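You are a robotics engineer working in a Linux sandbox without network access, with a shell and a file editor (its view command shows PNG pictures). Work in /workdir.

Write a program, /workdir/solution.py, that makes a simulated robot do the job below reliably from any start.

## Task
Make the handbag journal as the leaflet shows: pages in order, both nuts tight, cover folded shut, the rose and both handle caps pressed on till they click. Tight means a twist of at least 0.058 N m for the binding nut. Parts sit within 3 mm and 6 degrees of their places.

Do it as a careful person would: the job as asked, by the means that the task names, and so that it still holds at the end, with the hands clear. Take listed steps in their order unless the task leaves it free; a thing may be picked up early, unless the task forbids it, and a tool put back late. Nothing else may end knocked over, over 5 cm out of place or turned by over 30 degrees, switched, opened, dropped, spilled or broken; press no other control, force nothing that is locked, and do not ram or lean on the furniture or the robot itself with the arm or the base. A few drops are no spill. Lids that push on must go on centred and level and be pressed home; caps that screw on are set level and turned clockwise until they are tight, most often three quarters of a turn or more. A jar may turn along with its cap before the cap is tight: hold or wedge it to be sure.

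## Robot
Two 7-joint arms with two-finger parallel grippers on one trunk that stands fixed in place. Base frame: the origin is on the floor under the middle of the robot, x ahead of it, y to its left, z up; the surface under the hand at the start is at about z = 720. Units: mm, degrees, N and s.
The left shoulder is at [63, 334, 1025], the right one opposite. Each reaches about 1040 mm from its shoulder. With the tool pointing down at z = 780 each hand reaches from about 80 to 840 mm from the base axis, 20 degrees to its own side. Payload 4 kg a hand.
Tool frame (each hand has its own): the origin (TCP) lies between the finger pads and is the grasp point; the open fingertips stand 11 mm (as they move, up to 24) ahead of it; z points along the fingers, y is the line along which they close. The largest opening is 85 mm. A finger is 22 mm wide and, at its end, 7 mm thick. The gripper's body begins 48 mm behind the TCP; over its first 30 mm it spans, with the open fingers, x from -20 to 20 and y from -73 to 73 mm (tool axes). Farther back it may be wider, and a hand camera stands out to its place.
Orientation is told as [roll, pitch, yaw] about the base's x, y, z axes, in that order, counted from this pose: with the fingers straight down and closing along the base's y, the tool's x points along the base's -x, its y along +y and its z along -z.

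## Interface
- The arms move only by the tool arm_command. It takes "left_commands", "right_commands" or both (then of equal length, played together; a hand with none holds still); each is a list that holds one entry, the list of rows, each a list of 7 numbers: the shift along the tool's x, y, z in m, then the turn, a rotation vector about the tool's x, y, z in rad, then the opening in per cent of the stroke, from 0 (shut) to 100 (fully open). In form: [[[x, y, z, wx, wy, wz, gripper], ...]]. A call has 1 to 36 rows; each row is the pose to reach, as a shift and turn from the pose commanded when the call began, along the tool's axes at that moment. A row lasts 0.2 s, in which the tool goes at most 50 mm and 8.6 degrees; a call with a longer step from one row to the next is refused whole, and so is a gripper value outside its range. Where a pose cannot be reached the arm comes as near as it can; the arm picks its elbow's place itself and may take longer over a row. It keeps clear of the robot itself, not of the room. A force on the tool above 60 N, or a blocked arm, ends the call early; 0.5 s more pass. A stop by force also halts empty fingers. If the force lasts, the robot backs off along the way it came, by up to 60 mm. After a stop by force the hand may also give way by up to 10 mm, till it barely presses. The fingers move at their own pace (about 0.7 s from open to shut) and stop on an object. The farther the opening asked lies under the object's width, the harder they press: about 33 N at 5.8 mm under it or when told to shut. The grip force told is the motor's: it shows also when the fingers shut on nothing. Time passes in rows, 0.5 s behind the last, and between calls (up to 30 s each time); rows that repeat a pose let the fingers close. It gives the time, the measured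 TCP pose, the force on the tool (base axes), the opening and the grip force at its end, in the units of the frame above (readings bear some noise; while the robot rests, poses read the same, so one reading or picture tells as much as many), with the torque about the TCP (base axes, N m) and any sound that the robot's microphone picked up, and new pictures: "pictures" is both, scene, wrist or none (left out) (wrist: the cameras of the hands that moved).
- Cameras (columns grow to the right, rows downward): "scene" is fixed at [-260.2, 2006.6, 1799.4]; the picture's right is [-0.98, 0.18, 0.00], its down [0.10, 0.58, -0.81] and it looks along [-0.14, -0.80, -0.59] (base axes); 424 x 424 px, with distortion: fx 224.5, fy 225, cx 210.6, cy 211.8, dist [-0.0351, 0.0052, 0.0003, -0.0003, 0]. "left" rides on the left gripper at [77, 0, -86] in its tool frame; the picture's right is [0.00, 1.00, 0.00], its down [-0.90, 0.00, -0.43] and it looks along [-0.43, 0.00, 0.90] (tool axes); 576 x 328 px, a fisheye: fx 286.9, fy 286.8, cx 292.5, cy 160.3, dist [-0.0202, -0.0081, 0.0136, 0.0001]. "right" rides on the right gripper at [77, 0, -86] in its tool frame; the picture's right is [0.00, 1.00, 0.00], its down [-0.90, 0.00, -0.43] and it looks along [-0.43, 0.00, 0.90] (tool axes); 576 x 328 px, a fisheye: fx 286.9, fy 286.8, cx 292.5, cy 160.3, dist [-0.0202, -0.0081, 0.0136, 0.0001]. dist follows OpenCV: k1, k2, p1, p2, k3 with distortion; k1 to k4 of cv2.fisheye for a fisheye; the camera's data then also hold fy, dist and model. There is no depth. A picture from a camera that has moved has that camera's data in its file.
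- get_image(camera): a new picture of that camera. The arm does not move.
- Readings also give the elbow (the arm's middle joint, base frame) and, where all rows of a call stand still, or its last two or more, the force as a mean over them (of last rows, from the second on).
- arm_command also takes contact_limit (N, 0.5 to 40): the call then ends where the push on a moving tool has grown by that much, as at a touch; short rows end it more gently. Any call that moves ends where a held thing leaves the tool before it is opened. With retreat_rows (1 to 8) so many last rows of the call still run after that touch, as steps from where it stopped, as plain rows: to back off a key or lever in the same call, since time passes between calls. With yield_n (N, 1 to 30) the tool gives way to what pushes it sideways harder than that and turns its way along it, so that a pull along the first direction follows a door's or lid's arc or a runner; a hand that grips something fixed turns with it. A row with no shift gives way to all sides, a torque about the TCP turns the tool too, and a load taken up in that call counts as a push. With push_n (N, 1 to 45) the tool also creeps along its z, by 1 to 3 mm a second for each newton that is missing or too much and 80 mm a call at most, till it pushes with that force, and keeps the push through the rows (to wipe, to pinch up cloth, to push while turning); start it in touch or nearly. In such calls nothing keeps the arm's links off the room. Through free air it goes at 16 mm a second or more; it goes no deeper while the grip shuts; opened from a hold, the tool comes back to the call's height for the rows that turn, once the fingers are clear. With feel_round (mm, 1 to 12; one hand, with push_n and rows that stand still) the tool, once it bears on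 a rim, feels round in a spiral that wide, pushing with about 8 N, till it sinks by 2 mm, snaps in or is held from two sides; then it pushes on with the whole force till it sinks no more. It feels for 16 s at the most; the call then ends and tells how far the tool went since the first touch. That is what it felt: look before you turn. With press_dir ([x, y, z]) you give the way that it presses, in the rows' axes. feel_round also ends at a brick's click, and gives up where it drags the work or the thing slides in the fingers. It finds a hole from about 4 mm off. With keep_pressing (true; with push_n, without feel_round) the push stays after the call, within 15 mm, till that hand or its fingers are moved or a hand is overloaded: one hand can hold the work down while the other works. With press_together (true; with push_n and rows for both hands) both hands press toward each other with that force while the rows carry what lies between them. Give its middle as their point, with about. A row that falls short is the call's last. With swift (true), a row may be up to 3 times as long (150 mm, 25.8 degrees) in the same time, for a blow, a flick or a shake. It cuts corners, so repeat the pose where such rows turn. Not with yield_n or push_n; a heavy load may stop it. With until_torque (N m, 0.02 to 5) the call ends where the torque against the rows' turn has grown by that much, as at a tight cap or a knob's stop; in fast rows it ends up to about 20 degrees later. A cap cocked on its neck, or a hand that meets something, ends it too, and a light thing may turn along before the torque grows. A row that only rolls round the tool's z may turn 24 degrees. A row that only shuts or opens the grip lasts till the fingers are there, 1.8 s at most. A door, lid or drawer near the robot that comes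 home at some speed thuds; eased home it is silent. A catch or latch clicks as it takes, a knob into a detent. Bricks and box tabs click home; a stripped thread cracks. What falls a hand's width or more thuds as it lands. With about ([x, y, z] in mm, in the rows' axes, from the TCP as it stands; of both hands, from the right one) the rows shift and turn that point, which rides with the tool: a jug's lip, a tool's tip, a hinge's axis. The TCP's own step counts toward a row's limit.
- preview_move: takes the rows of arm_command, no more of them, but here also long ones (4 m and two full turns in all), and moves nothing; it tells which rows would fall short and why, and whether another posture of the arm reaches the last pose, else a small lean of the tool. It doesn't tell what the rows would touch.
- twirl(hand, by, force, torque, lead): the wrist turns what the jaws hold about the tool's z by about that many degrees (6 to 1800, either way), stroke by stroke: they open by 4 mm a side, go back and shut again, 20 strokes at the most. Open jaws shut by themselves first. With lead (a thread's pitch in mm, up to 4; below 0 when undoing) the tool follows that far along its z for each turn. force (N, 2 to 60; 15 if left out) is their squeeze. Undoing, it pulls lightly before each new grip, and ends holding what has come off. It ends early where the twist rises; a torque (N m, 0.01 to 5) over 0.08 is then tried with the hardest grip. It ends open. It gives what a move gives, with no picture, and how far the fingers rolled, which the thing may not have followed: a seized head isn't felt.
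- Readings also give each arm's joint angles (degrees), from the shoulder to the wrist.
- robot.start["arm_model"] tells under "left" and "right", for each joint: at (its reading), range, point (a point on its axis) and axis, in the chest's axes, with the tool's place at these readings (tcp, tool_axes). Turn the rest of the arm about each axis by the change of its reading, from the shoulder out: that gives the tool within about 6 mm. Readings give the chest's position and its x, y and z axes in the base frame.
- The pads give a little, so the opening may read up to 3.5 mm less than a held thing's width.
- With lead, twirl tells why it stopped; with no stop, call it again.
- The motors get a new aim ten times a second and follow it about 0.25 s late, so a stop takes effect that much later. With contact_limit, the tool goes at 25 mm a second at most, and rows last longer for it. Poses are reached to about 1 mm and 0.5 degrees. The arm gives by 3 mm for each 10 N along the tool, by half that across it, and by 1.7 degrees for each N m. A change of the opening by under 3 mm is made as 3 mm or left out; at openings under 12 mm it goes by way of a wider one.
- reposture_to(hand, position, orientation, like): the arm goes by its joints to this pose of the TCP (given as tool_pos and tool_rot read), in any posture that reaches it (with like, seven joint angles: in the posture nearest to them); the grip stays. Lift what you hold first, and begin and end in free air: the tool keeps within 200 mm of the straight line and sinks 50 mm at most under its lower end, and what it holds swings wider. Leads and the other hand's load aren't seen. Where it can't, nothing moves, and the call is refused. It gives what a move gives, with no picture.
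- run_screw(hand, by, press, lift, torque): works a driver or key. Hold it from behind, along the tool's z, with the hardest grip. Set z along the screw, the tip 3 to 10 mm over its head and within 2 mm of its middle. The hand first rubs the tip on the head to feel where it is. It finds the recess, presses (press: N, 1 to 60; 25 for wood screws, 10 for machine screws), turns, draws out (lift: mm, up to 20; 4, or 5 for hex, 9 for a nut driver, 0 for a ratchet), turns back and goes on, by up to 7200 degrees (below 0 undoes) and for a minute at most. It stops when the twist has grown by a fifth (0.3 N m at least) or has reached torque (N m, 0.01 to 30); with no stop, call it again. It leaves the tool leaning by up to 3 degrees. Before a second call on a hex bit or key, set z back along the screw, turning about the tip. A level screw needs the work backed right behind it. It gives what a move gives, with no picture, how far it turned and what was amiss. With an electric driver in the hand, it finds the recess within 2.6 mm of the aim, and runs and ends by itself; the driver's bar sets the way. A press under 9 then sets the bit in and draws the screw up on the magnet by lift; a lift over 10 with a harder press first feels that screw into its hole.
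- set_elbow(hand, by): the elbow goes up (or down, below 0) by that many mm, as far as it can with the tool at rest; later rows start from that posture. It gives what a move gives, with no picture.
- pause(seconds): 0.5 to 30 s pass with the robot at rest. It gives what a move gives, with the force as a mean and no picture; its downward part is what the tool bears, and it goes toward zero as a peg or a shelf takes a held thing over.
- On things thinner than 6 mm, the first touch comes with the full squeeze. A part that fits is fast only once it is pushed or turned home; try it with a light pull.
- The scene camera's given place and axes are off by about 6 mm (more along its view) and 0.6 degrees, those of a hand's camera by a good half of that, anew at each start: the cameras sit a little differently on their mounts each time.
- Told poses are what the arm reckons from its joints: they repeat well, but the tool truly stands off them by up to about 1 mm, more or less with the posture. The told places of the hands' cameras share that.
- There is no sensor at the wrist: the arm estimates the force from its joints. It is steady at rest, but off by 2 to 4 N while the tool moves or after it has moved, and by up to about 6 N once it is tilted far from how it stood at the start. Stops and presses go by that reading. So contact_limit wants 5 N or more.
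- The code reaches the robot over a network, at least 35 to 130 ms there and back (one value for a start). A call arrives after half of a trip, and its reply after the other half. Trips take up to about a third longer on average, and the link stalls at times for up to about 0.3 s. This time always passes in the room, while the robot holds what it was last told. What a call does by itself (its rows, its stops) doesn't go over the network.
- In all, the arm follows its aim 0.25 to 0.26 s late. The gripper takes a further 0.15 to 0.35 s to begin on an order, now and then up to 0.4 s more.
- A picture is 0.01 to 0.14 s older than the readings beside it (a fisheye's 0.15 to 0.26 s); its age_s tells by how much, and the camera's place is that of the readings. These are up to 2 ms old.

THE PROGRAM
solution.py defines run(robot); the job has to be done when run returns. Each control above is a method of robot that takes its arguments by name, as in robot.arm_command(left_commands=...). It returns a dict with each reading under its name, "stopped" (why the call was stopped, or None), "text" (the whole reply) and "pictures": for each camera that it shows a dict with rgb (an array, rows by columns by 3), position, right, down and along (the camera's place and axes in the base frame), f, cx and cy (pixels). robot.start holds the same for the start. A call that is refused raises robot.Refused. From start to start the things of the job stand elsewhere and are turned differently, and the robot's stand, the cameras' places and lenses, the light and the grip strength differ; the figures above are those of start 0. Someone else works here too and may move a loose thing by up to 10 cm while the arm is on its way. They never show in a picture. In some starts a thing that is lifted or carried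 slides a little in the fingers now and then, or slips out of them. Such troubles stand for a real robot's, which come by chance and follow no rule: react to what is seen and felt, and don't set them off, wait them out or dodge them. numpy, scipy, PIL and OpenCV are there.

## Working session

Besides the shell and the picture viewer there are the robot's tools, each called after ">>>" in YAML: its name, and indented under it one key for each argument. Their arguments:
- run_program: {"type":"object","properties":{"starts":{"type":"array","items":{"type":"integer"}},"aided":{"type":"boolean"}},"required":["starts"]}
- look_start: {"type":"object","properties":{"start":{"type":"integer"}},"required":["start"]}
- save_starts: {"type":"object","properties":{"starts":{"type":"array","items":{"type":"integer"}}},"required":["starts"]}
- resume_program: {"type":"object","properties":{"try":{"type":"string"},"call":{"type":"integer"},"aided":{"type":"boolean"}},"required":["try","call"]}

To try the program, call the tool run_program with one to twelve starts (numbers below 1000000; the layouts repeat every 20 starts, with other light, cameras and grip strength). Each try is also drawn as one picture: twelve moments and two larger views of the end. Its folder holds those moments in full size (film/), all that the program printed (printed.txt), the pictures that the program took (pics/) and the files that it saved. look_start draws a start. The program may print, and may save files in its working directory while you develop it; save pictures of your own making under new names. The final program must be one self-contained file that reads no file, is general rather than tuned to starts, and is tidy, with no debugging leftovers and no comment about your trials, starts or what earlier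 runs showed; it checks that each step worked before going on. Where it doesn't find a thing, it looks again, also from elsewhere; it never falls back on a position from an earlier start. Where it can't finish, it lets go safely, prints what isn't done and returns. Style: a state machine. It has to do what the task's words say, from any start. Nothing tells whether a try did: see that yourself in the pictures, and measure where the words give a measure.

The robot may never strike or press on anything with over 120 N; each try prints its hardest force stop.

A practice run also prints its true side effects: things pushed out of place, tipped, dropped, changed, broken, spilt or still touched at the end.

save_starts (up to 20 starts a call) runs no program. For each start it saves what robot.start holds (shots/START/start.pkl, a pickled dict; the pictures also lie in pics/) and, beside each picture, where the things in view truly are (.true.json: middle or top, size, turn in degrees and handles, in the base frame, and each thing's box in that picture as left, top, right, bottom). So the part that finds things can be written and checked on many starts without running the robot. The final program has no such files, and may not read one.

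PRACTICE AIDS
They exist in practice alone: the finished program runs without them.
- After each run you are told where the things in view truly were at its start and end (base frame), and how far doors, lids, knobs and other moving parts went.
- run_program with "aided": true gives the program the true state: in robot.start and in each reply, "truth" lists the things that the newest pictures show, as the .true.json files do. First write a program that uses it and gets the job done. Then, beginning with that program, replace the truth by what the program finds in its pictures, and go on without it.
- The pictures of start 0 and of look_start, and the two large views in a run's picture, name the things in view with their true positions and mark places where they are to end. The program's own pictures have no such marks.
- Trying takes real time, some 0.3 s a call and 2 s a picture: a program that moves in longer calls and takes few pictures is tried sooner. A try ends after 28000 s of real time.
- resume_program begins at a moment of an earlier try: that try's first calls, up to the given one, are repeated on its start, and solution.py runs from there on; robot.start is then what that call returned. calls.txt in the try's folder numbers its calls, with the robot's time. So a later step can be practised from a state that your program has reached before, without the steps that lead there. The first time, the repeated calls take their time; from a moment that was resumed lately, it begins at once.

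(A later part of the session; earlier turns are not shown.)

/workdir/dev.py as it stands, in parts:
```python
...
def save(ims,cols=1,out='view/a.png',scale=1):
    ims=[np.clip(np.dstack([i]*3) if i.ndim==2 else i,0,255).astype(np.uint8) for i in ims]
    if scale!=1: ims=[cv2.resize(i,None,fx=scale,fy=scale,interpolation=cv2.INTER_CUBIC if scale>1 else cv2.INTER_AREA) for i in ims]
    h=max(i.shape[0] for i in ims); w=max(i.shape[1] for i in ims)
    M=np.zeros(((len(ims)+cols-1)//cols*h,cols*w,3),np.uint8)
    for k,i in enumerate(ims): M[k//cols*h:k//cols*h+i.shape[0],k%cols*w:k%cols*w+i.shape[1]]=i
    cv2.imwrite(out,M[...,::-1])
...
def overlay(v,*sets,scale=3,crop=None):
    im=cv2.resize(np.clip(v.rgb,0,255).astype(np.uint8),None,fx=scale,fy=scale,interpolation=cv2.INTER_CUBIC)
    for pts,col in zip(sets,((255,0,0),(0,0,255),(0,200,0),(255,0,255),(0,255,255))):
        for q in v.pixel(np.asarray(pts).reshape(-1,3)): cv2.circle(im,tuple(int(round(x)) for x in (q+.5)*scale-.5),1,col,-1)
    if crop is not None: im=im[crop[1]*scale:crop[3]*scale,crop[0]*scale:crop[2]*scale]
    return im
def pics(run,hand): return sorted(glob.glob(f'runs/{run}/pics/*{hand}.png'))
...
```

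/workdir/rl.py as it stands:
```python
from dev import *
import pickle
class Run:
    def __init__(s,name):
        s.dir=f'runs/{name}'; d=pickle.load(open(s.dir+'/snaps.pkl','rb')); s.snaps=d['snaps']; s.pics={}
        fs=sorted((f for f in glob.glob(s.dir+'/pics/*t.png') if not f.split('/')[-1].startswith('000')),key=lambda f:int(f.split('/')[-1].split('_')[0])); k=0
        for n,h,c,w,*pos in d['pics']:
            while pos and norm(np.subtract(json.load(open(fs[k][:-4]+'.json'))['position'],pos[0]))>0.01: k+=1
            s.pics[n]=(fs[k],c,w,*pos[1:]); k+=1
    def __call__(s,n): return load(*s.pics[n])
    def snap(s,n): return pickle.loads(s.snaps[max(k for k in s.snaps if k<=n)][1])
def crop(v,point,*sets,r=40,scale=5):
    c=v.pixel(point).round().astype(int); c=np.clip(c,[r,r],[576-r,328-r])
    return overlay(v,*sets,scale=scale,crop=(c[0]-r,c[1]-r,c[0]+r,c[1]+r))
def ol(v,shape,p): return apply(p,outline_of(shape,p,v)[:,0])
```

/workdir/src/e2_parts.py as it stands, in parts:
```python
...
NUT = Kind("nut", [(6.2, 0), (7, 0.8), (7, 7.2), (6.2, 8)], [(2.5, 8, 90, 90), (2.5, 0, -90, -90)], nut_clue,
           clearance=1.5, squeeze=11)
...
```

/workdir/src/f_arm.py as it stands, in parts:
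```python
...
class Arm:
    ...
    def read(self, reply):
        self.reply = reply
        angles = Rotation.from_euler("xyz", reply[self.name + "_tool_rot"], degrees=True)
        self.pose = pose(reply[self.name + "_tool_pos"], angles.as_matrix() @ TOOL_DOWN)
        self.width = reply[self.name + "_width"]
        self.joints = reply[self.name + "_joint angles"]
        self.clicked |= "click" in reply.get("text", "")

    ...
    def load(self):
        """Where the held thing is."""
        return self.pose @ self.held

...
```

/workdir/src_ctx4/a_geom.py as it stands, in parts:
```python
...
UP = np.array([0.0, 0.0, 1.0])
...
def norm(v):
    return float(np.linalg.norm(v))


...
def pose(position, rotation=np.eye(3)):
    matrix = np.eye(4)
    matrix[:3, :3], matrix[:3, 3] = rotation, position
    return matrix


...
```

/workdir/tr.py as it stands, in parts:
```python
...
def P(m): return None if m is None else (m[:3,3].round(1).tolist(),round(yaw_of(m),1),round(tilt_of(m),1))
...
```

```bash
cd /workdir; sed -n '/== PRESS_ROSE/,$p' runs/022_start18/log.txt | head -42 | cut -c1-330; echo; sed -n '/== PRESS_ROSE/,$p' runs/022_start11/log.txt | head -30 | cut -c1-330
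```

```text
[129 276s] == PRESS_ROSE real 241
[135 288s]    fit_part ['V132', 'V135'] rose [512.1, 371.07, 732.0] -> [([515.1, 373.5, 726.2], 0.0, 0.0), 0.63]
[138 294s]    locate ['V138'] ([515.1, 373.5, 726.2], -165.0, 0.0) -> [([514.9, 373.0, 726.2], -165.0, 0.0), 0.53]
[138 294s]    fit_edges ['V138', 'V132', 'V135'] -> [([515.1, 373.4, 726.2], -165.0, 0.0), 0.91]
[140 298s]    left touch ([515.1, 373.4, 765.6], 15.0, 180.0) ([515.1, 373.4, 752.6], 15.0, 180.0) -> False ([515.3, 373.3, 752.4], 15.0, 179.9) w 40.3 F [0.5, -1.0, -0.8] q [0, 43, 9, 104, -11, 32, 1]
[141 299s]    left grip 0 -> None ([515.3, 373.3, 752.5], 15.0, 179.9) w 23.5 F [0.5, -1.0, -0.7] q [0, 43, 9, 104, -11, 32, 1]
[141 299s]    left pick ([515.1, 373.4, 726.2], -165.0, 0.0) ([515.1, 373.4, 752.6], 15.0, 180.0) -> None ([515.3, 373.3, 752.5], 15.0, 179.9) w 23.5 F [0.5, -1.0, -0.7] q [0, 43, 9, 104, -11, 32, 1]
[143 305s]    fit_held V143 rose ([645.5, -17.8, 805.5], -90.5, 0.1) -> ([645.6, -18.2, 805.5], -90.5, 0.1)
[143 305s]    fit_cover ['V143'] ([645.5, 3.9, 735.0], 89.5, 0.0) -> ([645.3, 4.1, 735.0], 89.6, 0.0)
[145 310s]    left touch ([645.2, -17.2, 798.8], 89.6, 179.9) ([645.2, -17.2, 786.3], 89.6, 179.9) -> True ([645.7, -17.0, 791.0], 90.0, 180.0) w 23.5 F [-0.4, -2.3, 2.2] q [40, 66, 30, 43, -29, 74, -108]
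[145 310s]     foot left -> 29.67
[145 310s]     foot left -> 29.67
[146 312s]    left push 15 -> None ([646.2, -17.5, 790.7], 89.9, 179.7) w 23.5 F [-4.7, 0.0, 16.0] q [40, 66, 30, 44, -29, 74, -108]
[147 315s]    ! arm_command heard: snap
[147 315s]    left push 25 -> None ([646.4, -17.9, 789.7], 89.9, 179.6) w 23.5 F [-7.1, 1.8, 24.7] q [40, 66, 30, 44, -29, 74, -108]
[148 318s]    left push 35 -> None ([647.1, -19.5, 782.8], 89.9, 179.1) w 23.5 F [-6.5, 3.0, 31.1] q [40, 67, 30, 44, -29, 72, -108]
[149 320s]    left push 45 -> None ([648.7, -21.8, 758.6], 89.9, 179.1) w 23.5 F [-9.9, -1.0, 43.3] q [40, 69, 29, 44, -29, 70, -108]
[150 323s]    left push 3 -> None ([646.2, -18.4, 758.9], 89.7, 179.7) w 23.5 F [-0.6, -3.8, 3.0] q [40, 69, 29, 45, -29, 70, -108]
[150 323s] XX Trouble the rose did not click
[154 331s]    left touch ([515.3, 373.3, 752.5], 15.0, 179.9) -> False ([516.6, 372.8, 752.5], 15.1, 179.8) w 23.1 F [-0.3, -1.8, 1.3] q [-1, 43, 6, 104, -8, 32, -1]
[155 332s]    left grip 29.1 -> None ([516.5, 372.9, 752.6], 15.2, 179.8) w 28.8 F [-0.1, -1.6, 0.6] q [-1, 43, 6, 104, -8, 32, -1]
[156 333s] == PRESS_ROSE real 323
[159 337s]    leads rose V159 [(1.01, 473, 208), (0.95, 445, 211), (0.95, 503, 209), (0.86, 478, 430), (0.83, 410, 316), (0.8, 380, 379)]
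[162 341s]    leads rose V162 [(0.95, 445, 211), (0.95, 503, 209), (0.87, 436, 265), (0.86, 478, 430), (0.85, 337, 217), (0.83, 410, 316)]
[165 344s]    leads rose V165 [(0.95, 503, 209), (0.88, 472, 332), (0.87, 436, 265), (0.86, 408, 269), (0.86, 478, 430), (0.85, 337, 217)]
[168 348s]    leads rose V168 [(0.89, 529, 331), (0.88, 472, 332), (0.87, 436, 265), (0.86, 408, 269), (0.86, 465, 267), (0.86, 478, 430)]
[170 351s]    leads rose V170 [(1.02, 473, 208), (0.92, 445, 210), (0.9, 503, 211), (0.89, 529, 331), (0.88, 472, 332), (0.87, 436, 265)]
[171 353s]    leads rose V171 [(0.89, 529, 331), (0.88, 472, 332), (0.88, 475, 253), (0.87, 436, 265), (0.86, 408, 269), (0.86, 465, 267)]
[173 356s]    leads rose V173 [(0.91, 502, 209), (0.88, 472, 332), (0.88, 475, 253), (0.87, 436, 265), (0.87, 492, 389), (0.86, 408, 269)]
[176 360s]    leads rose V176 [(0.93, 473, 208), (0.92, 440, 209), (0.88, 475, 253), (0.88, 504, 209), (0.87, 436, 265), (0.87, 492, 389)]
[182 369s]    fit_part ['V179', 'V182'] rose [469.21, 259.16, 732.0] -> [([478.4, 258.6, 759.7], 0.0, 0.0), 0.16]
[185 374s]    leads rose V185 [(1.09, 422, 274), (0.92, 427, 308), (0.88, 348, 211), (0.88, 539, 342), (0.88, 482, 232), (0.87, 461, 290)]
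[191 382s]    fit_part ['V188', 'V191'] rose [427.15, 272.84, 732.0] -> [([428.9, 264.1, 764.6], 0.0, 0.0), 0.53]
[193 386s]    locate ['V193'] ([428.9, 264.1, 764.6], -165.0, 0.0) -> [([428.6, 264.6, 764.6], -165.0, 0.0), 0.45]
[193 386s]    fit_edges ['V193', 'V188', 'V191'] -> [([428.8, 264.3, 764.5], -165.0, 0.0), 0.78]
[195 390s]    left touch ([428.8, 264.3, 804.0], 15.0, 180.0) ([428.8, 264.3, 791.0], 15.0, 180.0) -> False ([429.0, 264.9, 791.3], 15.0, 179.8) w 39.7 F [-1.2, -2.1, 1.3] q [16, 32, 9, 119, -10, 27, -14]
[196 391s]    left grip 0 -> None ([428.9, 264.9, 791.3], 15.0, 179.8) w 23.5 F [-1.2, -2.1, 1.4] q [16, 32, 9, 119, -10, 27, -14]
[196 391s]    left pick ([428.8, 264.3, 764.5], -165.0, 0.0) ([428.8, 264.3, 791.0], 15.0, 180.0) -> None ([428.9, 264.9, 791.3], 15.0, 179.8) w 23.5 F [-1.2, -2.1, 1.4] q [16, 32, 9, 119, -10, 27, -14]
[198 396s]    fit_held V198 rose ([645.7, -17.5, 805.8], -90.4, 0.2) -> ([645.1, -17.4, 805.8], -90.4, 0.2)
[198 396s]    fit_cover ['V198'] ([645.3, 4.1, 735.0], 89.6, 0.0) -> None
[198 396s] XX Trouble the cover is not where it was
[202 404s]    left touch ([428.9, 264.9, 791.3], 15.0, 179.8) -> False ([428.9, 265.0, 792.4], 15.0, 179.9) w 23.5 F [1.2, -1.6, 0.7] q [17, 32, 11, 119, -12, 28, -12]

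[132 287s] == PRESS_ROSE real 248
[138 300s]    fit_part ['V135', 'V138'] rose [376.37, 249.97, 732.0] -> [([377.6, 251.0, 726.9], 0.0, 0.0), 0.63]
[141 306s]    locate ['V141'] ([377.6, 251.0, 726.9], -165.0, 0.0) -> [([377.4, 251.0, 726.9], -165.0, 0.0), 0.59]
[141 306s]    fit_edges ['V141', 'V135', 'V138'] -> [([377.6, 251.0, 727.0], -165.0, 0.0), 0.91]
[143 309s]    left touch ([377.6, 251.0, 766.4], 15.0, 180.0) ([377.6, 251.0, 753.4], 15.0, 180.0) -> False ([377.9, 250.1, 752.6], 15.2, 179.9) w 40.0 F [-1.3, -0.2, 2.4] q [20, 35, 8, 129, -17, 16, -11]
[144 310s]    left grip 0 -> None ([377.9, 250.1, 752.9], 15.2, 179.9) w 23.7 F [-1.5, 0.0, 2.7] q [20, 35, 8, 129, -17, 16, -11]
[144 310s]    left pick ([377.6, 251.0, 727.0], -165.0, 0.0) ([377.6, 251.0, 753.4], 15.0, 180.0) -> None ([377.9, 250.1, 752.9], 15.2, 179.9) w 23.7 F [-1.5, 0.0, 2.7] q [20, 35, 8, 129, -17, 16, -11]
[146 317s]    fit_held V146 rose ([555.7, -138.1, 805.4], -86.9, 0.1) -> ([556.7, -138.0, 805.4], -86.9, 0.1)
[146 317s]    fit_cover ['V146'] ([553.3, -115.8, 735.1], 93.2, 0.0) -> ([552.8, -115.5, 735.1], 93.1, 0.0)
[148 321s]    left touch ([554.0, -137.5, 798.5], 93.3, 179.9) ([554.0, -137.5, 786.0], 93.3, 179.9) -> True ([554.5, -137.7, 791.8], 93.3, 179.8) w 23.7 F [-2.1, -0.6, 2.5] q [54, 67, 35, 44, -33, 75, -122]
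[148 321s]     foot left -> 30.81
[148 321s]     foot left -> 30.81
[149 324s]    left push 15 -> None ([554.9, -138.1, 791.5], 93.3, 179.7) w 23.7 F [-6.4, 3.3, 15.5] q [54, 67, 34, 44, -33, 75, -122]
[150 326s]    ! arm_command heard: snap
[150 326s]    left push 25 -> None ([555.1, -138.8, 789.4], 93.6, 179.6) w 23.7 F [-6.9, 4.7, 24.1] q [54, 67, 35, 44, -33, 74, -123]
[151 329s]    left push 35 -> None ([555.9, -142.1, 771.6], 93.5, 179.2) w 23.2 F [-6.9, 1.3, 27.1] q [54, 68, 34, 44, -33, 72, -123]
[152 332s]    left push 45 -> None ([556.9, -143.5, 758.6], 93.5, 179.3) w 23.7 F [-10.8, 6.2, 45.1] q [53, 70, 34, 44, -33, 72, -123]
[153 334s]    left push 3 -> None ([554.7, -138.1, 759.1], 93.5, 179.9) w 23.2 F [-1.5, -0.8, 3.3] q [54, 69, 34, 45, -33, 71, -122]
[153 334s] XX Trouble the rose did not click
[154 335s]    ! arm_command heard: pop
[157 342s]    left touch ([377.9, 250.1, 752.9], 15.2, 179.9) -> False ([376.4, 250.5, 752.5], 15.3, 179.8) w 22.1 F [-0.5, -0.5, 1.9] q [18, 35, 6, 129, -13, 15, -15]
[158 344s]    left grip 28.1 -> None ([376.4, 250.5, 752.7], 15.2, 179.8) w 28.0 F [-0.5, -0.4, 1.9] q [18, 35, 6, 129, -13, 15, -15]
[159 345s] == PRESS_ROSE real 322
[165 354s]    fit_part ['V162', 'V165'] rose [377.78, 252.13, 732.0] -> [([379.9, 253.5, 726.1], 0.0, 0.0), 0.63]
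[168 362s]    locate ['V168'] ([379.9, 253.5, 726.1], -135.0, 0.0) -> [([380.4, 253.0, 726.1], -135.0, 0.0), 0.56]
[168 362s]    fit_edges ['V168', 'V162', 'V165'] -> [([380.3, 253.2, 726.0], -135.0, 0.0), 0.79]
[170 366s]    left touch ([380.3, 253.2, 765.4], 45.0, 180.0) ([380.3, 253.2, 752.4], 45.0, 180.0) -> False ([380.6, 253.7, 752.2], 44.7, 180.0) w 39.7 F [-0.9, 0.2, 3.1] q [21, 36, 11, 129, -24, 16, -33]
[171 367s]    left grip 0 -> None ([380.5, 253.7, 752.1], 44.7, 180.0) w 24.0 F [-1.0, -0.1, 3.1] q [21, 36, 11, 129, -24, 16, -33]
[171 367s]    left pick ([380.3, 253.2, 726.0], -135.0, 0.0) ([380.3, 253.2, 752.4], 45.0, 180.0) -> None ([380.5, 253.7, 752.1], 44.7, 180.0) w 24.0 F [-1.0, -0.1, 3.1] q [21, 36, 11, 129, -24, 16, -33]
[173 373s]    fit_held V173 rose ([554.3, -138.3, 804.2], -87.0, 0.1) -> ([554.1, -138.6, 804.2], -87.0, 0.1)
```

```bash
cd /workdir && sed -n '/== SET_NUTS/,$p' runs/022_start6/log.txt | head -62 | cut -c1-250
```

```text
[31 81s] == SET_NUTS real 81
[32 86s]    leads nut V32 [(1.13, 338, 334), (0.92, 381, 176), (0.86, 310, 175), (0.61, 339, 248), (0.5, 361, 191), (0.38, 375, 237)]
[37 94s]    fit_part ['V34', 'V37'] nut [339.72, 335.56, 732.0] -> [([339.2, 335.5, 724.7], 0.0, 0.0), 0.48]
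[40 101s]    locate ['V40'] ([339.2, 335.5, 724.7], -165.0, 0.0) -> [([338.7, 335.0, 724.7], -165.0, 0.0), 0.49]
[40 101s]    fit_edges ['V40', 'V34', 'V37'] -> [([339.0, 335.1, 725.4], -165.0, 0.0), 0.86]
[42 104s]    left touch ([339.0, 335.1, 761.2], 15.0, 180.0) ([339.0, 335.1, 751.2], 15.0, 180.0) -> False ([339.2, 335.7, 750.7], 14.8, 179.7) w 30.1 F [-0.7, 1.2, -0.8] q [2, 34, 5, 138, -26, 8, 13]
[43 105s]    left grip 11 -> None ([339.4, 335.6, 751.2], 14.8, 179.6) w 13.6 F [0.4, -0.1, -0.7] q [3, 34, 6, 138, -26, 7, 12]
[43 105s]    left pick ([339.0, 335.1, 725.4], -165.0, 0.0) ([339.0, 335.1, 751.2], 15.0, 180.0) -> None ([339.4, 335.6, 751.2], 14.8, 179.6) w 13.6 F [0.4, -0.1, -0.7] q [3, 34, 6, 138, -26, 7, 12]
[45 110s]    fit_held V45 nut ([476.8, 88.4, 793.0], -120.1, 0.3) -> ([476.4, 88.5, 793.0], -120.1, 0.3)
[45 110s]    fit_cover ['V45'] ([512.0, 48.8, 734.9], 90.0, 0.0) -> ([512.2, 49.1, 734.9], 89.9, 0.0)
[47 114s]    left touch ([477.6, 88.7, 785.2], 59.7, 179.6) ([477.6, 88.7, 777.7], 59.7, 179.6) -> False ([478.6, 88.5, 779.6], 59.7, 179.9) w 12.7 F [-1.9, 0.3, 4.0] q [51, 46, 33, 99, -34, 45, -60]
[47 114s]     foot left -> 18.87
[47 114s]     foot left -> 18.87
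[48 115s]    left grip 22.7 -> None ([478.8, 88.4, 777.4], 59.7, 179.9) w 22.3 F [-0.3, 0.1, -0.5] q [51, 46, 33, 99, -34, 44, -59]
[52 120s]    fit_cover ['V52'] ([512.2, 49.1, 734.9], 89.9, 0.0) -> ([513.5, 49.3, 734.9], 90.2, 0.0)
[52 120s]    height_on_post V52 nut -> 19.5
[52 120s] == SET_NUTS real 115
[58 129s]    fit_part ['V55', 'V58'] nut [381.74, 180.22, 732.0] -> [([382.3, 180.8, 727.9], 0.0, 0.0), 0.24]
[60 132s]    leads nut V60 [(1.0, 381, -6), (0.97, 309, -6), (0.95, 310, 182), (0.95, 381, 182), (0.61, 339, 248), (0.5, 358, -86)]
[65 141s]    fit_part ['V62', 'V65'] nut [380.65, -3.61, 732.0] -> [([381.6, -4.1, 727.7], 0.0, 0.0), 0.27]
[71 151s]    fit_part ['V68', 'V71'] nut [311.97, -4.19, 732.0] -> [([312.6, -4.2, 728.4], 0.0, 0.0), 0.23]
[77 161s]    fit_part ['V74', 'V77'] nut [311.73, 180.25, 732.0] -> [([311.1, 183.5, 728.0], 1.2, 20.9), 0.27]
[83 178s]    fit_part ['V74', 'V77', 'V80', 'V83'] nut [311.73, 180.25, 732.0] -> [([312.5, 180.6, 728.2], 0.0, 0.0), 0.23]
[85 183s]    leads nut V85 [(0.94, 377, -7), (0.89, 462, 85), (0.75, 512, 200), (0.66, 512, -61), (0.61, 339, 248), (0.5, 358, -86)]
[90 192s]    fit_part ['V87', 'V90'] nut [475.77, 87.52, 732.0] -> [([478.8, 88.5, 754.6], 0.0, 0.0), 0.5]
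[96 202s]    fit_part ['V93', 'V96'] nut [513.68, 199.75, 732.0] -> [([514.4, 199.3, 733.0], 0.0, 0.0), 0.43]
[99 209s]    locate ['V99'] ([514.4, 199.3, 733.0], -60.0, 0.0) -> [([512.6, 200.1, 733.0], -60.0, 0.0), 0.36]
[101 212s]    left touch ([512.6, 200.1, 768.7], 120.0, 180.0) ([512.6, 200.1, 758.7], 120.0, 180.0) -> False ([513.2, 199.6, 758.5], 119.8, 179.6) w 30.1 F [-0.5, 0.3, 0.2] q [44, 51, 46, 102, -49, 48, -93]
[102 213s]    left grip 11 -> None ([513.6, 199.7, 759.3], 119.9, 179.6) w 10.8 F [0.7, 1.3, 0.5] q [44, 51, 46, 102, -49, 48, -93]
[102 213s] XX Trouble the fingers did not close on the part
[103 214s]    left grip 16.8 -> None ([513.2, 199.5, 759.2], 119.8, 179.6) w 16.7 F [0.5, 0.9, 1.0] q [44, 51, 46, 102, -49, 48, -93]
[104 216s] == SET_NUTS real 189
[110 225s]    fit_part ['V107', 'V110'] nut [514.03, 199.44, 732.0] -> [([513.8, 200.0, 731.6], 0.0, 0.0), 0.44]
[113 232s]    locate ['V113'] ([513.8, 200.0, 731.6], -60.0, 0.0) -> [([512.5, 200.5, 731.6], -60.0, 0.0), 0.35]
[115 235s]    left touch ([512.5, 200.5, 767.4], 120.0, 180.0) ([512.5, 200.5, 757.4], 120.0, 180.0) -> False ([512.9, 200.2, 758.5], 120.0, 179.6) w 30.1 F [-0.5, 0.4, 2.7] q [44, 51, 46, 103, -49, 47, -93]
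[116 236s]    left grip 11 -> None ([512.1, 199.5, 758.9], 119.9, 179.6) w 11.2 F [-2.8, 0.0, 3.3] q [44, 51, 45, 103, -49, 47, -93]
[116 236s] XX Trouble the fingers did not close on the part
[117 238s]    left grip 17.2 -> None ([512.0, 199.5, 759.2], 119.9, 179.6) w 16.7 F [-1.0, 1.8, -0.6] q [44, 51, 45, 103, -49, 47, -93]
[118 239s] == SET_NUTS real 212
[124 248s]    fit_part ['V121', 'V124'] nut [513.49, 199.09, 732.0] -> [([513.8, 200.2, 731.0], 0.0, 0.0), 0.43]
[127 255s]    locate ['V127'] ([513.8, 200.2, 731.0], -60.0, 0.0) -> [([512.8, 200.2, 731.0], -60.0, 0.0), 0.37]
[127 255s]    fit_edges ['V127', 'V121', 'V124'] -> [([512.9, 200.3, 731.3], -60.0, 0.0), 0.58]
[129 258s]    left touch ([512.9, 200.3, 767.0], 120.0, 180.0) ([512.9, 200.3, 757.0], 120.0, 180.0) -> False ([513.8, 199.4, 758.5], 120.0, 179.9) w 30.1 F [0.0, 0.4, 3.6] q [44, 51, 45, 102, -49, 48, -94]
[130 260s]    left grip 11 -> None ([512.8, 198.3, 758.8], 119.8, 179.8) w 11.2 F [-4.0, -1.3, 4.6] q [44, 51, 45, 102, -49, 48, -94]
[130 260s] XX Trouble the fingers did not close on the part
[131 261s]    left grip 17.2 -> None ([512.8, 198.4, 759.1], 119.8, 179.7) w 16.7 F [-1.4, 0.6, -1.2] q [44, 51, 45, 102, -49, 48, -94]
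[132 263s] == SET_NUTS real 233
[138 272s]    fit_part ['V135', 'V138'] nut [513.16, 198.71, 732.0] -> [([512.7, 197.8, 731.3], -2.6, 31.5), 0.54]
[144 289s]    fit_part ['V135', 'V138', 'V141', 'V144'] nut [513.16, 198.71, 732.0] -> [([513.5, 199.6, 729.8], 0.0, 0.0), 0.41]
[147 296s]    locate ['V147'] ([513.5, 199.6, 729.8], -60.0, 0.0) -> [([513.5, 199.6, 729.8], -60.0, 0.0), 0.37]
[147 296s]    fit_edges ['V147', 'V135', 'V138', 'V141', 'V144'] -> [([513.6, 199.5, 729.8], -60.0, 0.0), 0.55]
[149 299s]    left touch ([513.6, 199.5, 765.6], 120.0, 180.0) ([513.6, 199.5, 755.6], 120.0, 180.0) -> True ([513.6, 199.1, 758.6], 120.0, 179.9) w 30.4 F [0.0, 0.4, 0.9] q [44, 51, 45, 102, -48, 47, -94]
[149 299s] XX Trouble the fingers met something before they were round the part
[150 300s]    left grip 36.4 -> None ([513.5, 199.1, 758.6], 120.0, 179.9) w 36.3 F [-0.2, 0.2, 0.0] q [44, 51, 45, 102, -48, 47, -94]
[151 302s] == SET_NUTS real 262
[157 311s]    fit_part ['V154', 'V157'] nut [513.27, 198.72, 732.0] -> [([514.1, 200.1, 731.4], 0.0, 0.0), 0.44]
[160 318s]    locate ['V160'] ([514.1, 200.1, 731.4], -60.0, 0.0) -> [([512.6, 200.4, 731.4], -60.0, 0.0), 0.37]
[162 321s]    left touch ([512.6, 200.4, 767.2], 120.0, 180.0) ([512.6, 200.4, 757.2], 120.0, 180.0) -> False ([512.5, 199.3, 758.4], 119.9, 179.8) w 29.4 F [0.1, -0.1, 1.5] q [43, 51, 44, 102, -48, 47, -94]
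[163 322s]    left grip 11 -> None ([511.9, 198.7, 758.8], 119.8, 179.6) w 10.8 F [-0.7, 0.0, 5.0] q [43, 51, 45, 102, -48, 48, -94]
[163 322s] XX Trouble the fingers did not close on the part
[164 324s]    left grip 16.8 -> None ([511.7, 198.8, 759.3], 119.8, 179.5) w 16.7 F [-0.2, 0.7, 0.4] q [43, 51, 45, 102, -48, 48, -94]
[165 325s] == SET_NUTS real 283
```

```bash
cd /workdir && sed -n '/== SET_NUTS/,$p' runs/022_start13/log.txt | head -36 | cut -c1-250; grep -h -m3 "leads nut" runs/022_start1[18]/log.txt;  grep -h -m2 "leads rose" runs/022_start1[18]/log.txt; grep -h "calibrate" runs/022_start*/log.txt | cut -c1-150
```

```text
[31 84s] == SET_NUTS real 81
[32 88s]    leads nut V32 [(1.37, 281, 380), (0.91, 295, 215), (0.9, 366, 217), (0.71, 346, 232), (0.62, 322, 288), (0.31, 301, 230)]
[37 97s]    fit_part ['V34', 'V37'] nut [281.06, 381.5, 732.0] -> [([283.9, 381.1, 729.6], 0.0, 0.0), 0.34]
[40 104s]    locate ['V40'] ([283.9, 381.1, 729.6], -165.0, 0.0) -> [([282.9, 378.1, 729.6], -165.0, 0.0), 0.07]
[40 104s] XX Trouble the nut is not where it was
[41 105s]    left grip 36.1 -> None ([289.2, 383.1, 789.3], 14.9, 167.9) w 36.0 F [1.3, -0.6, 2.4] q [-4, 29, 11, 133, -11, 30, 11]
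[42 106s] == SET_NUTS real 99
[44 109s]    leads nut V44 [(0.91, 295, 215), (0.9, 366, 217), (0.76, 346, 231), (0.62, 322, 288), (0.53, 302, 230), (0.31, 346, 260)]
[50 119s]    fit_part ['V47', 'V50'] nut [296.32, 218.82, 732.0] -> [([300.3, 225.0, 763.4], 0.0, 0.0), 0.25]
[56 129s]    fit_part ['V53', 'V56'] nut [366.44, 222.44, 732.0] -> [([367.4, 221.9, 730.0], 0.0, 0.0), 0.21]
[58 134s]    leads nut V58 [(1.29, 361, 365), (0.99, 365, 218), (0.94, 294, 215), (0.76, 346, 231), (0.63, 321, 288), (0.53, 302, 230)]
[63 143s]    fit_part ['V60', 'V63'] nut [362.29, 365.39, 732.0] -> [([362.3, 365.4, 725.4], 0.0, 0.0), 0.53]
[66 148s]    locate ['V66'] ([362.3, 365.4, 725.4], -150.0, 0.0) -> [([362.1, 365.6, 725.4], -150.0, 0.0), 0.63]
[66 148s]    fit_edges ['V66', 'V60', 'V63'] -> [([362.3, 365.5, 725.7], -150.0, 0.0), 0.88]
[68 151s]    left touch ([362.3, 365.5, 761.4], 30.0, 180.0) ([362.3, 365.5, 751.4], 30.0, 180.0) -> False ([362.9, 365.9, 751.6], 29.9, 179.5) w 29.7 F [0.7, 0.2, 2.4] q [-3, 35, 5, 133, -17, 11, -5]
[69 152s]    left grip 11 -> None ([362.8, 365.9, 751.7], 29.9, 179.5) w 13.6 F [0.7, 0.1, 2.4] q [-3, 35, 5, 133, -17, 11, -5]
[69 152s]    left pick ([362.3, 365.5, 725.7], -150.0, 0.0) ([362.3, 365.5, 751.4], 30.0, 180.0) -> None ([362.8, 365.9, 751.7], 29.9, 179.5) w 13.6 F [0.7, 0.1, 2.4] q [-3, 35, 5, 133, -17, 11, -5]
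[71 157s]    fit_held V71 nut ([464.9, 132.7, 793.7], -118.4, 0.3) -> ([464.9, 132.4, 793.7], -118.4, 0.3)
[71 157s]    fit_cover ['V71'] ([500.5, 94.3, 735.0], 91.7, 0.0) -> ([500.9, 94.4, 735.0], 91.7, 0.0)
[73 161s]    left touch ([465.0, 133.3, 785.5], 61.6, 179.5) ([465.0, 133.3, 778.0], 61.6, 179.5) -> True ([464.5, 132.5, 779.9], 61.5, 179.5) w 13.3 F [0.3, 0.5, 2.2] q [41, 41, 23, 106, -26, 37, -63]
[73 161s]     foot left -> 18.87
[73 161s]     foot left -> 18.87
[74 162s]    left grip 23.3 -> None ([464.4, 132.6, 779.9], 61.5, 179.5) w 23.1 F [0.2, 0.6, 1.8] q [41, 41, 23, 106, -26, 37, -63]
[78 166s]    fit_cover ['V78'] ([500.9, 94.4, 735.0], 91.7, 0.0) -> ([500.8, 93.9, 735.0], 91.8, 0.0)
[78 166s]    height_on_post V78 nut -> 19.25
[78 166s] == SET_NUTS real 150
[84 175s]    fit_part ['V81', 'V84'] nut [365.97, 221.28, 732.0] -> [([367.1, 222.5, 727.5], 0.0, 0.0), 0.25]
[90 185s]    fit_part ['V87', 'V90'] nut [296.35, 221.19, 732.0] -> [([297.2, 220.3, 729.1], 0.0, 0.0), 0.23]
[92 191s]    leads nut V92 [(1.01, 300, 33), (1.01, 371, 35), (0.95, 294, 221), (0.93, 365, 223), (0.76, 346, 231), (0.63, 321, 288)]
[97 200s]    fit_part ['V94', 'V97'] nut [302.18, 35.16, 732.0] -> [([302.7, 35.1, 728.7], 0.0, 0.0), 0.25]
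[103 210s]    fit_part ['V100', 'V103'] nut [372.95, 38.65, 732.0] -> [([372.7, 37.1, 729.3], 0.0, 0.0), 0.23]
[105 213s]    leads nut V105 [(0.93, 448, 132), (0.9, 362, 224), (0.76, 346, 231), (0.73, 342, 268), (0.72, 495, 245), (0.7, 503, -15)]
[110 222s]    fit_part ['V107', 'V110'] nut [443.34, 121.76, 732.0] -> [([443.3, 121.1, 725.6], 0.0, 0.0), 0.16]
[116 232s]    fit_part ['V113', 'V116'] nut [347.06, 232.63, 732.0] -> [([350.5, 237.9, 732.3], -112.5, 92.3), 0.35]
[122 250s]    fit_part ['V113', 'V116', 'V119', 'V122'] nut [347.06, 232.63, 732.0] -> [([349.8, 238.5, 732.0], -120.6, 91.4), 0.32]
[128 260s]    fit_part ['V125', 'V128'] nut [345.47, 265.52, 732.0] -> [([341.1, 277.4, 759.3], 34.0, 85.0), 0.23]
[68 173s]    leads nut V68 [(0.92, 418, 2), (0.91, 347, 0), (0.57, 374, 72), (0.5, 397, 16), (0.48, 353, 15), (0.46, 471, 217)]
[81 200s]    leads nut V81 [(1.33, 477, 221), (1.16, 592, 230), (0.75, 416, 2), (0.67, 545, 31), (0.57, 374, 72), (0.5, 397, 16)]
[50 136s]    leads nut V50 [(0.9, 515, 136), (0.86, 444, 136), (0.56, 472, 208), (0.49, 495, 151), (0.4, 501, 368), (0.39, 450, 151)]
[57 150s]    leads nut V57 [(1.29, 609, 369), (1.16, 694, 314), (0.86, 444, 136), (0.77, 512, 136), (0.62, 644, 150), (0.56, 472, 208)]
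[124 271s]    leads rose V124 [(1.23, 379, 249), (0.95, 404, 77), (0.9, 374, 72), (0.46, 532, 29), (0.42, 533, -36), (0.4, 502, -4)]
[100 223s]    leads rose V100 [(1.15, 513, 369), (1.01, 473, 208), (0.95, 445, 211), (0.95, 503, 209), (0.44, 519, 140), (0.41, 634, 148)]
[159 337s]    leads rose V159 [(1.01, 473, 208), (0.95, 445, 211), (0.95, 503, 209), (0.86, 478, 430), (0.83, 410, 316), (0.8, 380, 379)]
[51 131s]    calibrate -> [[-3.53, -0.17, -4.6, -0.16, 0.08, 0.14, 0.11], ([551.7, -116.3, 735.1], 92.9, 0.0)]
[64 162s]    calibrate -> [[2.86, 3.84, -5.27, 0.27, -0.13, -0.31, 0.02], ([551.6, -116.4, 735.1], 93.1, 0.0)]
[15 46s]    calibrate -> [[0.22, 3.34, 1.81, 0.09, 0.3, 0.28, -0.1], ([500.7, 94.6, 734.9], 91.8, 0.1)]
[28 77s]    calibrate -> [[1.37, 0.1, -2.9, -0.59, -0.17, -0.26, 0.16], ([500.8, 94.4, 735.0], 91.7, 0.1)]
[33 94s]    calibrate -> [[3.26, -0.83, 5.03, 0.03, 0.01, -0.23, -0.03], ([644.6, 3.2, 734.4], 89.9, 0.0)]
[46 125s]    calibrate -> [[-2.52, -2.96, -6.86, -0.16, 0.1, 0.03, 0.02], ([644.9, 2.8, 735.0], 89.9, 0.1)]
[15 44s]    calibrate -> [[-1.46, 1.16, -3.56, -0.03, 0.73, -0.11, -0.08], ([511.8, 48.9, 734.8], 90.0, 0.0)]
[28 75s]    calibrate -> [[-0.53, -0.27, 2.84, 0.02, 0.01, -0.08, 0.1], ([512.1, 49.0, 734.9], 89.9, 0.0)]
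```

```bash
cd /workdir && sed -n '/== SEAT_COVER/,/== CALIBRATE/p' runs/022_start11/log.txt | head -32 | cut -c1-250;  sed -n '/== MAKE_ROOM/,/== PRESS_ROSE/p' runs/022_start18/log.txt | head -20 | cut -c1-250; grep -h "foot\|height_on\|fit_held" runs/022_start1[138]/log.txt | grep -v rose | head -24 | cut -c1-160
```

```text
[4 18s] == SEAT_COVER real 22
[5 21s]    spot_cover V5 -> [([553.0, 64.0, 734.0], -110.0, 0.0), 0.75]
[5 21s]    fit_cover ['V5'] ([553.0, 64.0, 734.0], -110.0, 0.0) -> ([552.3, 64.8, 726.5], -109.1, 3.2)
[7 30s]    spot_handle V7 -> [([584.9, -288.6, 736.0], -34.0, 0.0), 0.83]
[7 30s]    fit_handle ['V7'] ([584.9, -288.6, 736.0], -34.0, 0.0) -> ([583.6, -289.0, 729.5], -34.7, 4.7)
[9 37s]    fit_handle ['V9'] ([583.6, -289.0, 729.5], -34.7, 4.7) -> ([583.4, -282.2, 728.5], -34.7, 3.7)
[11 42s]    right touch ([503.3, -227.7, 777.9], -124.8, 176.3) ([503.3, -227.7, 743.9], -124.8, 176.3) -> True ([503.9, -228.1, 755.7], -124.9, 176.3) w 37.6 F [1.0, 0.7, -0.6] q [33, 47, 35, 104, -45, 43, -96]
[13 44s]    right grip 0 -> None ([504.0, -227.8, 758.0], -124.9, 176.3) w 10.4 F [0.5, 0.5, -1.5] q [33, 47, 35, 105, -44, 43, -96]
[13 44s]    right pick ([583.4, -282.2, 728.5], -34.7, 3.7) ([503.3, -227.7, 743.9], -124.8, 176.3) -> None ([504.0, -227.8, 758.0], -124.9, 176.3) w 10.4 F [0.5, 0.5, -1.5] q [33, 47, 35, 105, -44, 43, -96]
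[17 49s]    right touch ([511.4, -382.9, 762.9], -124.8, 179.8) -> False ([511.6, -382.7, 762.9], -124.7, 179.8) w 10.4 F [0.1, 0.7, -0.8] q [17, 47, 37, 105, -41, 41, -81]
[18 50s]    right grip 20.4 -> None ([511.5, -382.8, 763.0], -124.7, 179.8) w 20.0 F [0.2, 0.6, -0.8] q [17, 47, 37, 105, -41, 41, -81]
[19 51s] == SEAT_COVER real 54
[22 59s]    spot_cover V22 -> [([553.1, 63.5, 734.0], -110.0, 0.0), 0.78]
[22 59s]    fit_cover ['V22'] ([553.1, 63.5, 734.0], -110.0, 0.0) -> ([552.2, 65.2, 727.0], -109.1, 3.2)
[24 67s]    spot_handle V24 -> [([591.4, -438.8, 736.0], -32.0, 0.0), 0.8]
[24 67s]    fit_handle ['V24'] ([591.4, -438.8, 736.0], -32.0, 0.0) -> ([590.0, -438.6, 729.3], -31.9, 4.7)
[27 76s]    fit_cover ['V27'] ([552.2, 65.2, 727.0], -109.1, 3.2) -> ([549.4, 63.5, 725.1], -109.2, 3.8)
[29 80s]    left touch ([556.6, 86.6, 787.9], 70.8, 176.2) ([556.6, 86.6, 759.9], 70.8, 176.2) -> False ([556.5, 87.2, 759.1], 70.5, 176.1) w 25.9 F [-1.3, -0.4, 1.9] q [34, 51, 18, 85, -25, 45, -75]
[30 82s]    left grip 0 -> None ([556.8, 87.4, 759.3], 70.5, 176.5) w 4.8 F [-2.5, -0.5, 0.7] q [34, 51, 18, 85, -24, 45, -76]
[30 82s]    left pick ([549.4, 63.5, 725.1], -109.2, 3.8) ([556.6, 86.6, 759.9], 70.8, 176.2) -> None ([556.8, 87.4, 759.3], 70.5, 176.5) w 4.8 F [-2.5, -0.5, 0.7] q [34, 51, 18, 85, -24, 45, -76]
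[33 90s]    fit_cover ['V33'] ([553.3, -116.4, 749.7], 93.1, 0.3) -> ([555.4, -116.5, 749.7], 94.2, 0.8)
[35 93s]    left touch ([552.7, -140.0, 762.9], -88.4, 179.4) -> False ([552.6, -140.1, 764.3], -88.5, 179.5) w 4.8 F [-1.4, -0.3, 1.8] q [40, 68, -11, 43, 11, 69, 39]
[36 95s]    left grip 18.8 -> None ([552.7, -140.1, 763.1], -88.5, 179.0) w 18.9 F [-2.2, 0.1, -0.2] q [40, 68, -11, 42, 11, 70, 39]
[37 96s] == SEAT_COVER real 91
[39 100s]    spot_cover V39 -> [([552.2, -115.2, 734.0], 92.0, 0.0), 0.83]
[39 100s]    fit_cover ['V39'] ([552.2, -115.2, 734.0], 92.0, 0.0) -> ([552.2, -114.1, 729.4], 92.9, 0.3)
[39 100s] == CALIBRATE real 95
[66 165s] == SEAT_COVER real 149
[67 168s]    spot_cover V67 -> [([551.3, -116.0, 734.0], 92.0, 0.0), 0.89]
[67 168s]    fit_cover ['V67'] ([551.3, -116.0, 734.0], 92.0, 0.0) -> ([551.9, -116.2, 735.4], 93.1, 0.3)
[67 168s] == CALIBRATE real 152
[98 219s] == MAKE_ROOM real 198
[100 223s]    leads rose V100 [(1.15, 513, 369), (1.01, 473, 208), (0.95, 445, 211), (0.95, 503, 209), (0.44, 519, 140), (0.41, 634, 148)]
[105 231s]    fit_part ['V102', 'V105'] rose [511.46, 370.91, 732.0] -> [([515.1, 373.2, 726.2], 0.0, 0.0), 0.59]
[108 238s]    spot_handle V108 -> [([701.4, -251.6, 736.0], -44.0, 0.0), 0.82]
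[108 238s]    fit_handle ['V108'] ([701.4, -251.6, 736.0], -44.0, 0.0) -> ([702.0, -251.0, 734.5], -43.3, 5.4)
[110 243s]    fit_handle ['V110'] ([702.0, -251.0, 734.5], -43.3, 5.4) -> ([701.7, -252.3, 733.3], -43.7, 3.8)
[112 247s]    right touch ([631.8, -183.7, 768.9], 46.3, 176.2) ([631.8, -183.7, 752.9], 46.3, 176.2) -> False ([631.6, -183.5, 752.8], 46.4, 176.2) w 27.9 F [0.5, 0.4, -1.3] q [12, 58, -5, 68, 7, 57, 26]
[113 248s]    right grip 0 -> None ([631.4, -183.6, 752.7], 46.4, 176.2) w 10.7 F [0.5, 0.2, -1.1] q [12, 58, -5, 68, 7, 57, 26]
[113 248s]    right pick ([701.7, -252.3, 733.3], -43.7, 3.8) ([631.8, -183.7, 752.9], 46.3, 176.2) -> None ([631.4, -183.6, 752.7], 46.4, 176.2) w 10.7 F [0.5, 0.2, -1.1] q [12, 58, -5, 68, 7, 57, 26]
[117 252s]    right touch ([630.3, -238.6, 757.5], 46.7, 179.9) -> False ([629.9, -238.7, 757.5], 46.8, 179.9) w 10.7 F [1.4, 1.3, -0.5] q [5, 54, -6, 77, 7, 49, 33]
[118 254s]    right grip 20.7 -> None ([629.7, -238.7, 757.4], 46.8, 179.9) w 21.2 F [1.6, 1.1, -0.7] q [5, 54, -6, 77, 7, 49, 33]
[119 255s] == MAKE_ROOM real 227
[126 268s]    fit_part ['V123', 'V126'] rose [515.14, 370.39, 732.0] -> [([515.4, 373.2, 726.1], 0.0, 0.0), 0.58]
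[129 276s]    spot_handle V129 -> [([700.0, -305.3, 736.0], -44.0, 0.0), 0.83]
[129 276s]    fit_handle ['V129'] ([700.0, -305.3, 736.0], -44.0, 0.0) -> ([700.9, -303.7, 732.4], -42.9, 4.4)
[129 276s] == PRESS_ROSE real 241
[94 224s]    fit_held V94 nut ([514.5, -79.4, 793.0], -117.1, 0.3) -> ([514.5, -79.7, 793.0], -117.1, 0.3)
[96 227s]     foot left -> 19.18
[96 227s]     foot left -> 19.18
[101 233s]    height_on_post V101 nut -> 18.75
[115 258s]    fit_held V115 nut ([585.1, -74.4, 792.4], -116.8, 0.3) -> ([585.0, -74.3, 792.4], -116.8, 0.3)
[117 261s]     foot left -> 18.98
[117 261s]     foot left -> 18.98
[122 267s]    height_on_post V122 nut -> 18.5
[148 321s]     foot left -> 30.81
[148 321s]     foot left -> 30.81
[175 377s]     foot left -> 29.22
[175 377s]     foot left -> 29.22
[202 432s]     foot left -> 30.06
[202 432s]     foot left -> 30.06
[229 487s]     foot left -> 29.57
[229 487s]     foot left -> 29.57
[328 698s]     foot left -> 29.54
[328 698s]     foot left -> 29.54
[355 752s]     foot left -> 30.4
[355 752s]     foot left -> 30.4
[71 157s]    fit_held V71 nut ([464.9, 132.7, 793.7], -118.4, 0.3) -> ([464.9, 132.4, 793.7], -118.4, 0.3)
[73 161s]     foot left -> 18.87
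[73 161s]     foot left -> 18.87
[78 166s]    height_on_post V78 nut -> 19.25
```

```bash
cd /workdir && cat > t1.py <<'E'
from rl import *
R=Run('022_start13'); ims=[]
true=pose((282,381,726)); fit=pose((283.9,381.1,729.6))
for n in (34,37,40):
    v=R(n); print(n,P(v.hand),v.position.round(1)); ims.append(crop(v,true[:3,3]+UP*4,ol(v,NUT.shape,true),ol(v,NUT.shape,fit),r=40,scale=5))
for n in (34,37,40): ims.append(overlay(R(n),scale=1)[:, 88:488])
save(ims,3)
E
python t1.py; sed -n 30,42p runs/022_start13/calls.txt
```

```text
30 80.4 s arm_command
31 83.9 s arm_command
32 88.2 s arm_command
33 89.6 s arm_command
34 91.0 s arm_command
35 91.8 s arm_command
36 95.1 s arm_command
37 96.7 s arm_command
38 98.7 s arm_command
39 102.3 s arm_command
40 103.8 s arm_command
41 105.0 s arm_command
42 106.4 s arm_commandTraceback (most recent call last):
  File "/workdir/t1.py", line 2, in <module>
    R=Run('022_start13'); ims=[]
  File "/workdir/rl.py", line 8, in __init__
    while pos and norm(np.subtract(json.load(open(fs[k][:-4]+'.json'))['position'],pos[0]))>0.01: k+=1
                                                  ~~^^^
IndexError: list index out of range
```

```bash
cd /workdir && python - <<'E'
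s=open('rl.py').read()
a=s.index("        fs=sorted("); b=s.index("    def __call__")
s=s[:a]+'''        fs=glob.glob(s.dir+'/pics/*t.png'); ps=np.array([json.load(open(f[:-4]+'.json'))['position'] for f in fs]); ns=np.array([int(f.split('/')[-1].split('_')[0]) for f in fs])
        for n,h,c,w,*pos in d['pics']:
            s.pics[n]=(fs[np.argmin(np.linalg.norm(ps-pos[0],axis=1)+abs(ns-n)*1e-5)],c,w,*pos[1:])
'''+s[b:]
open('rl.py','w').write(s)
E
python t1.py
```

```text
34 ([249.2, 383.5, 804.7], -0.3, 166.96) [345.1 385.5 873.8]
37 ([286.7, 392.6, 780.8], -90.1, 173.02) [295.7 316.9 871.1]
40 ([289.1, 383.0, 789.2], 14.9, 167.9) [381.3 406.1 859.5]
```

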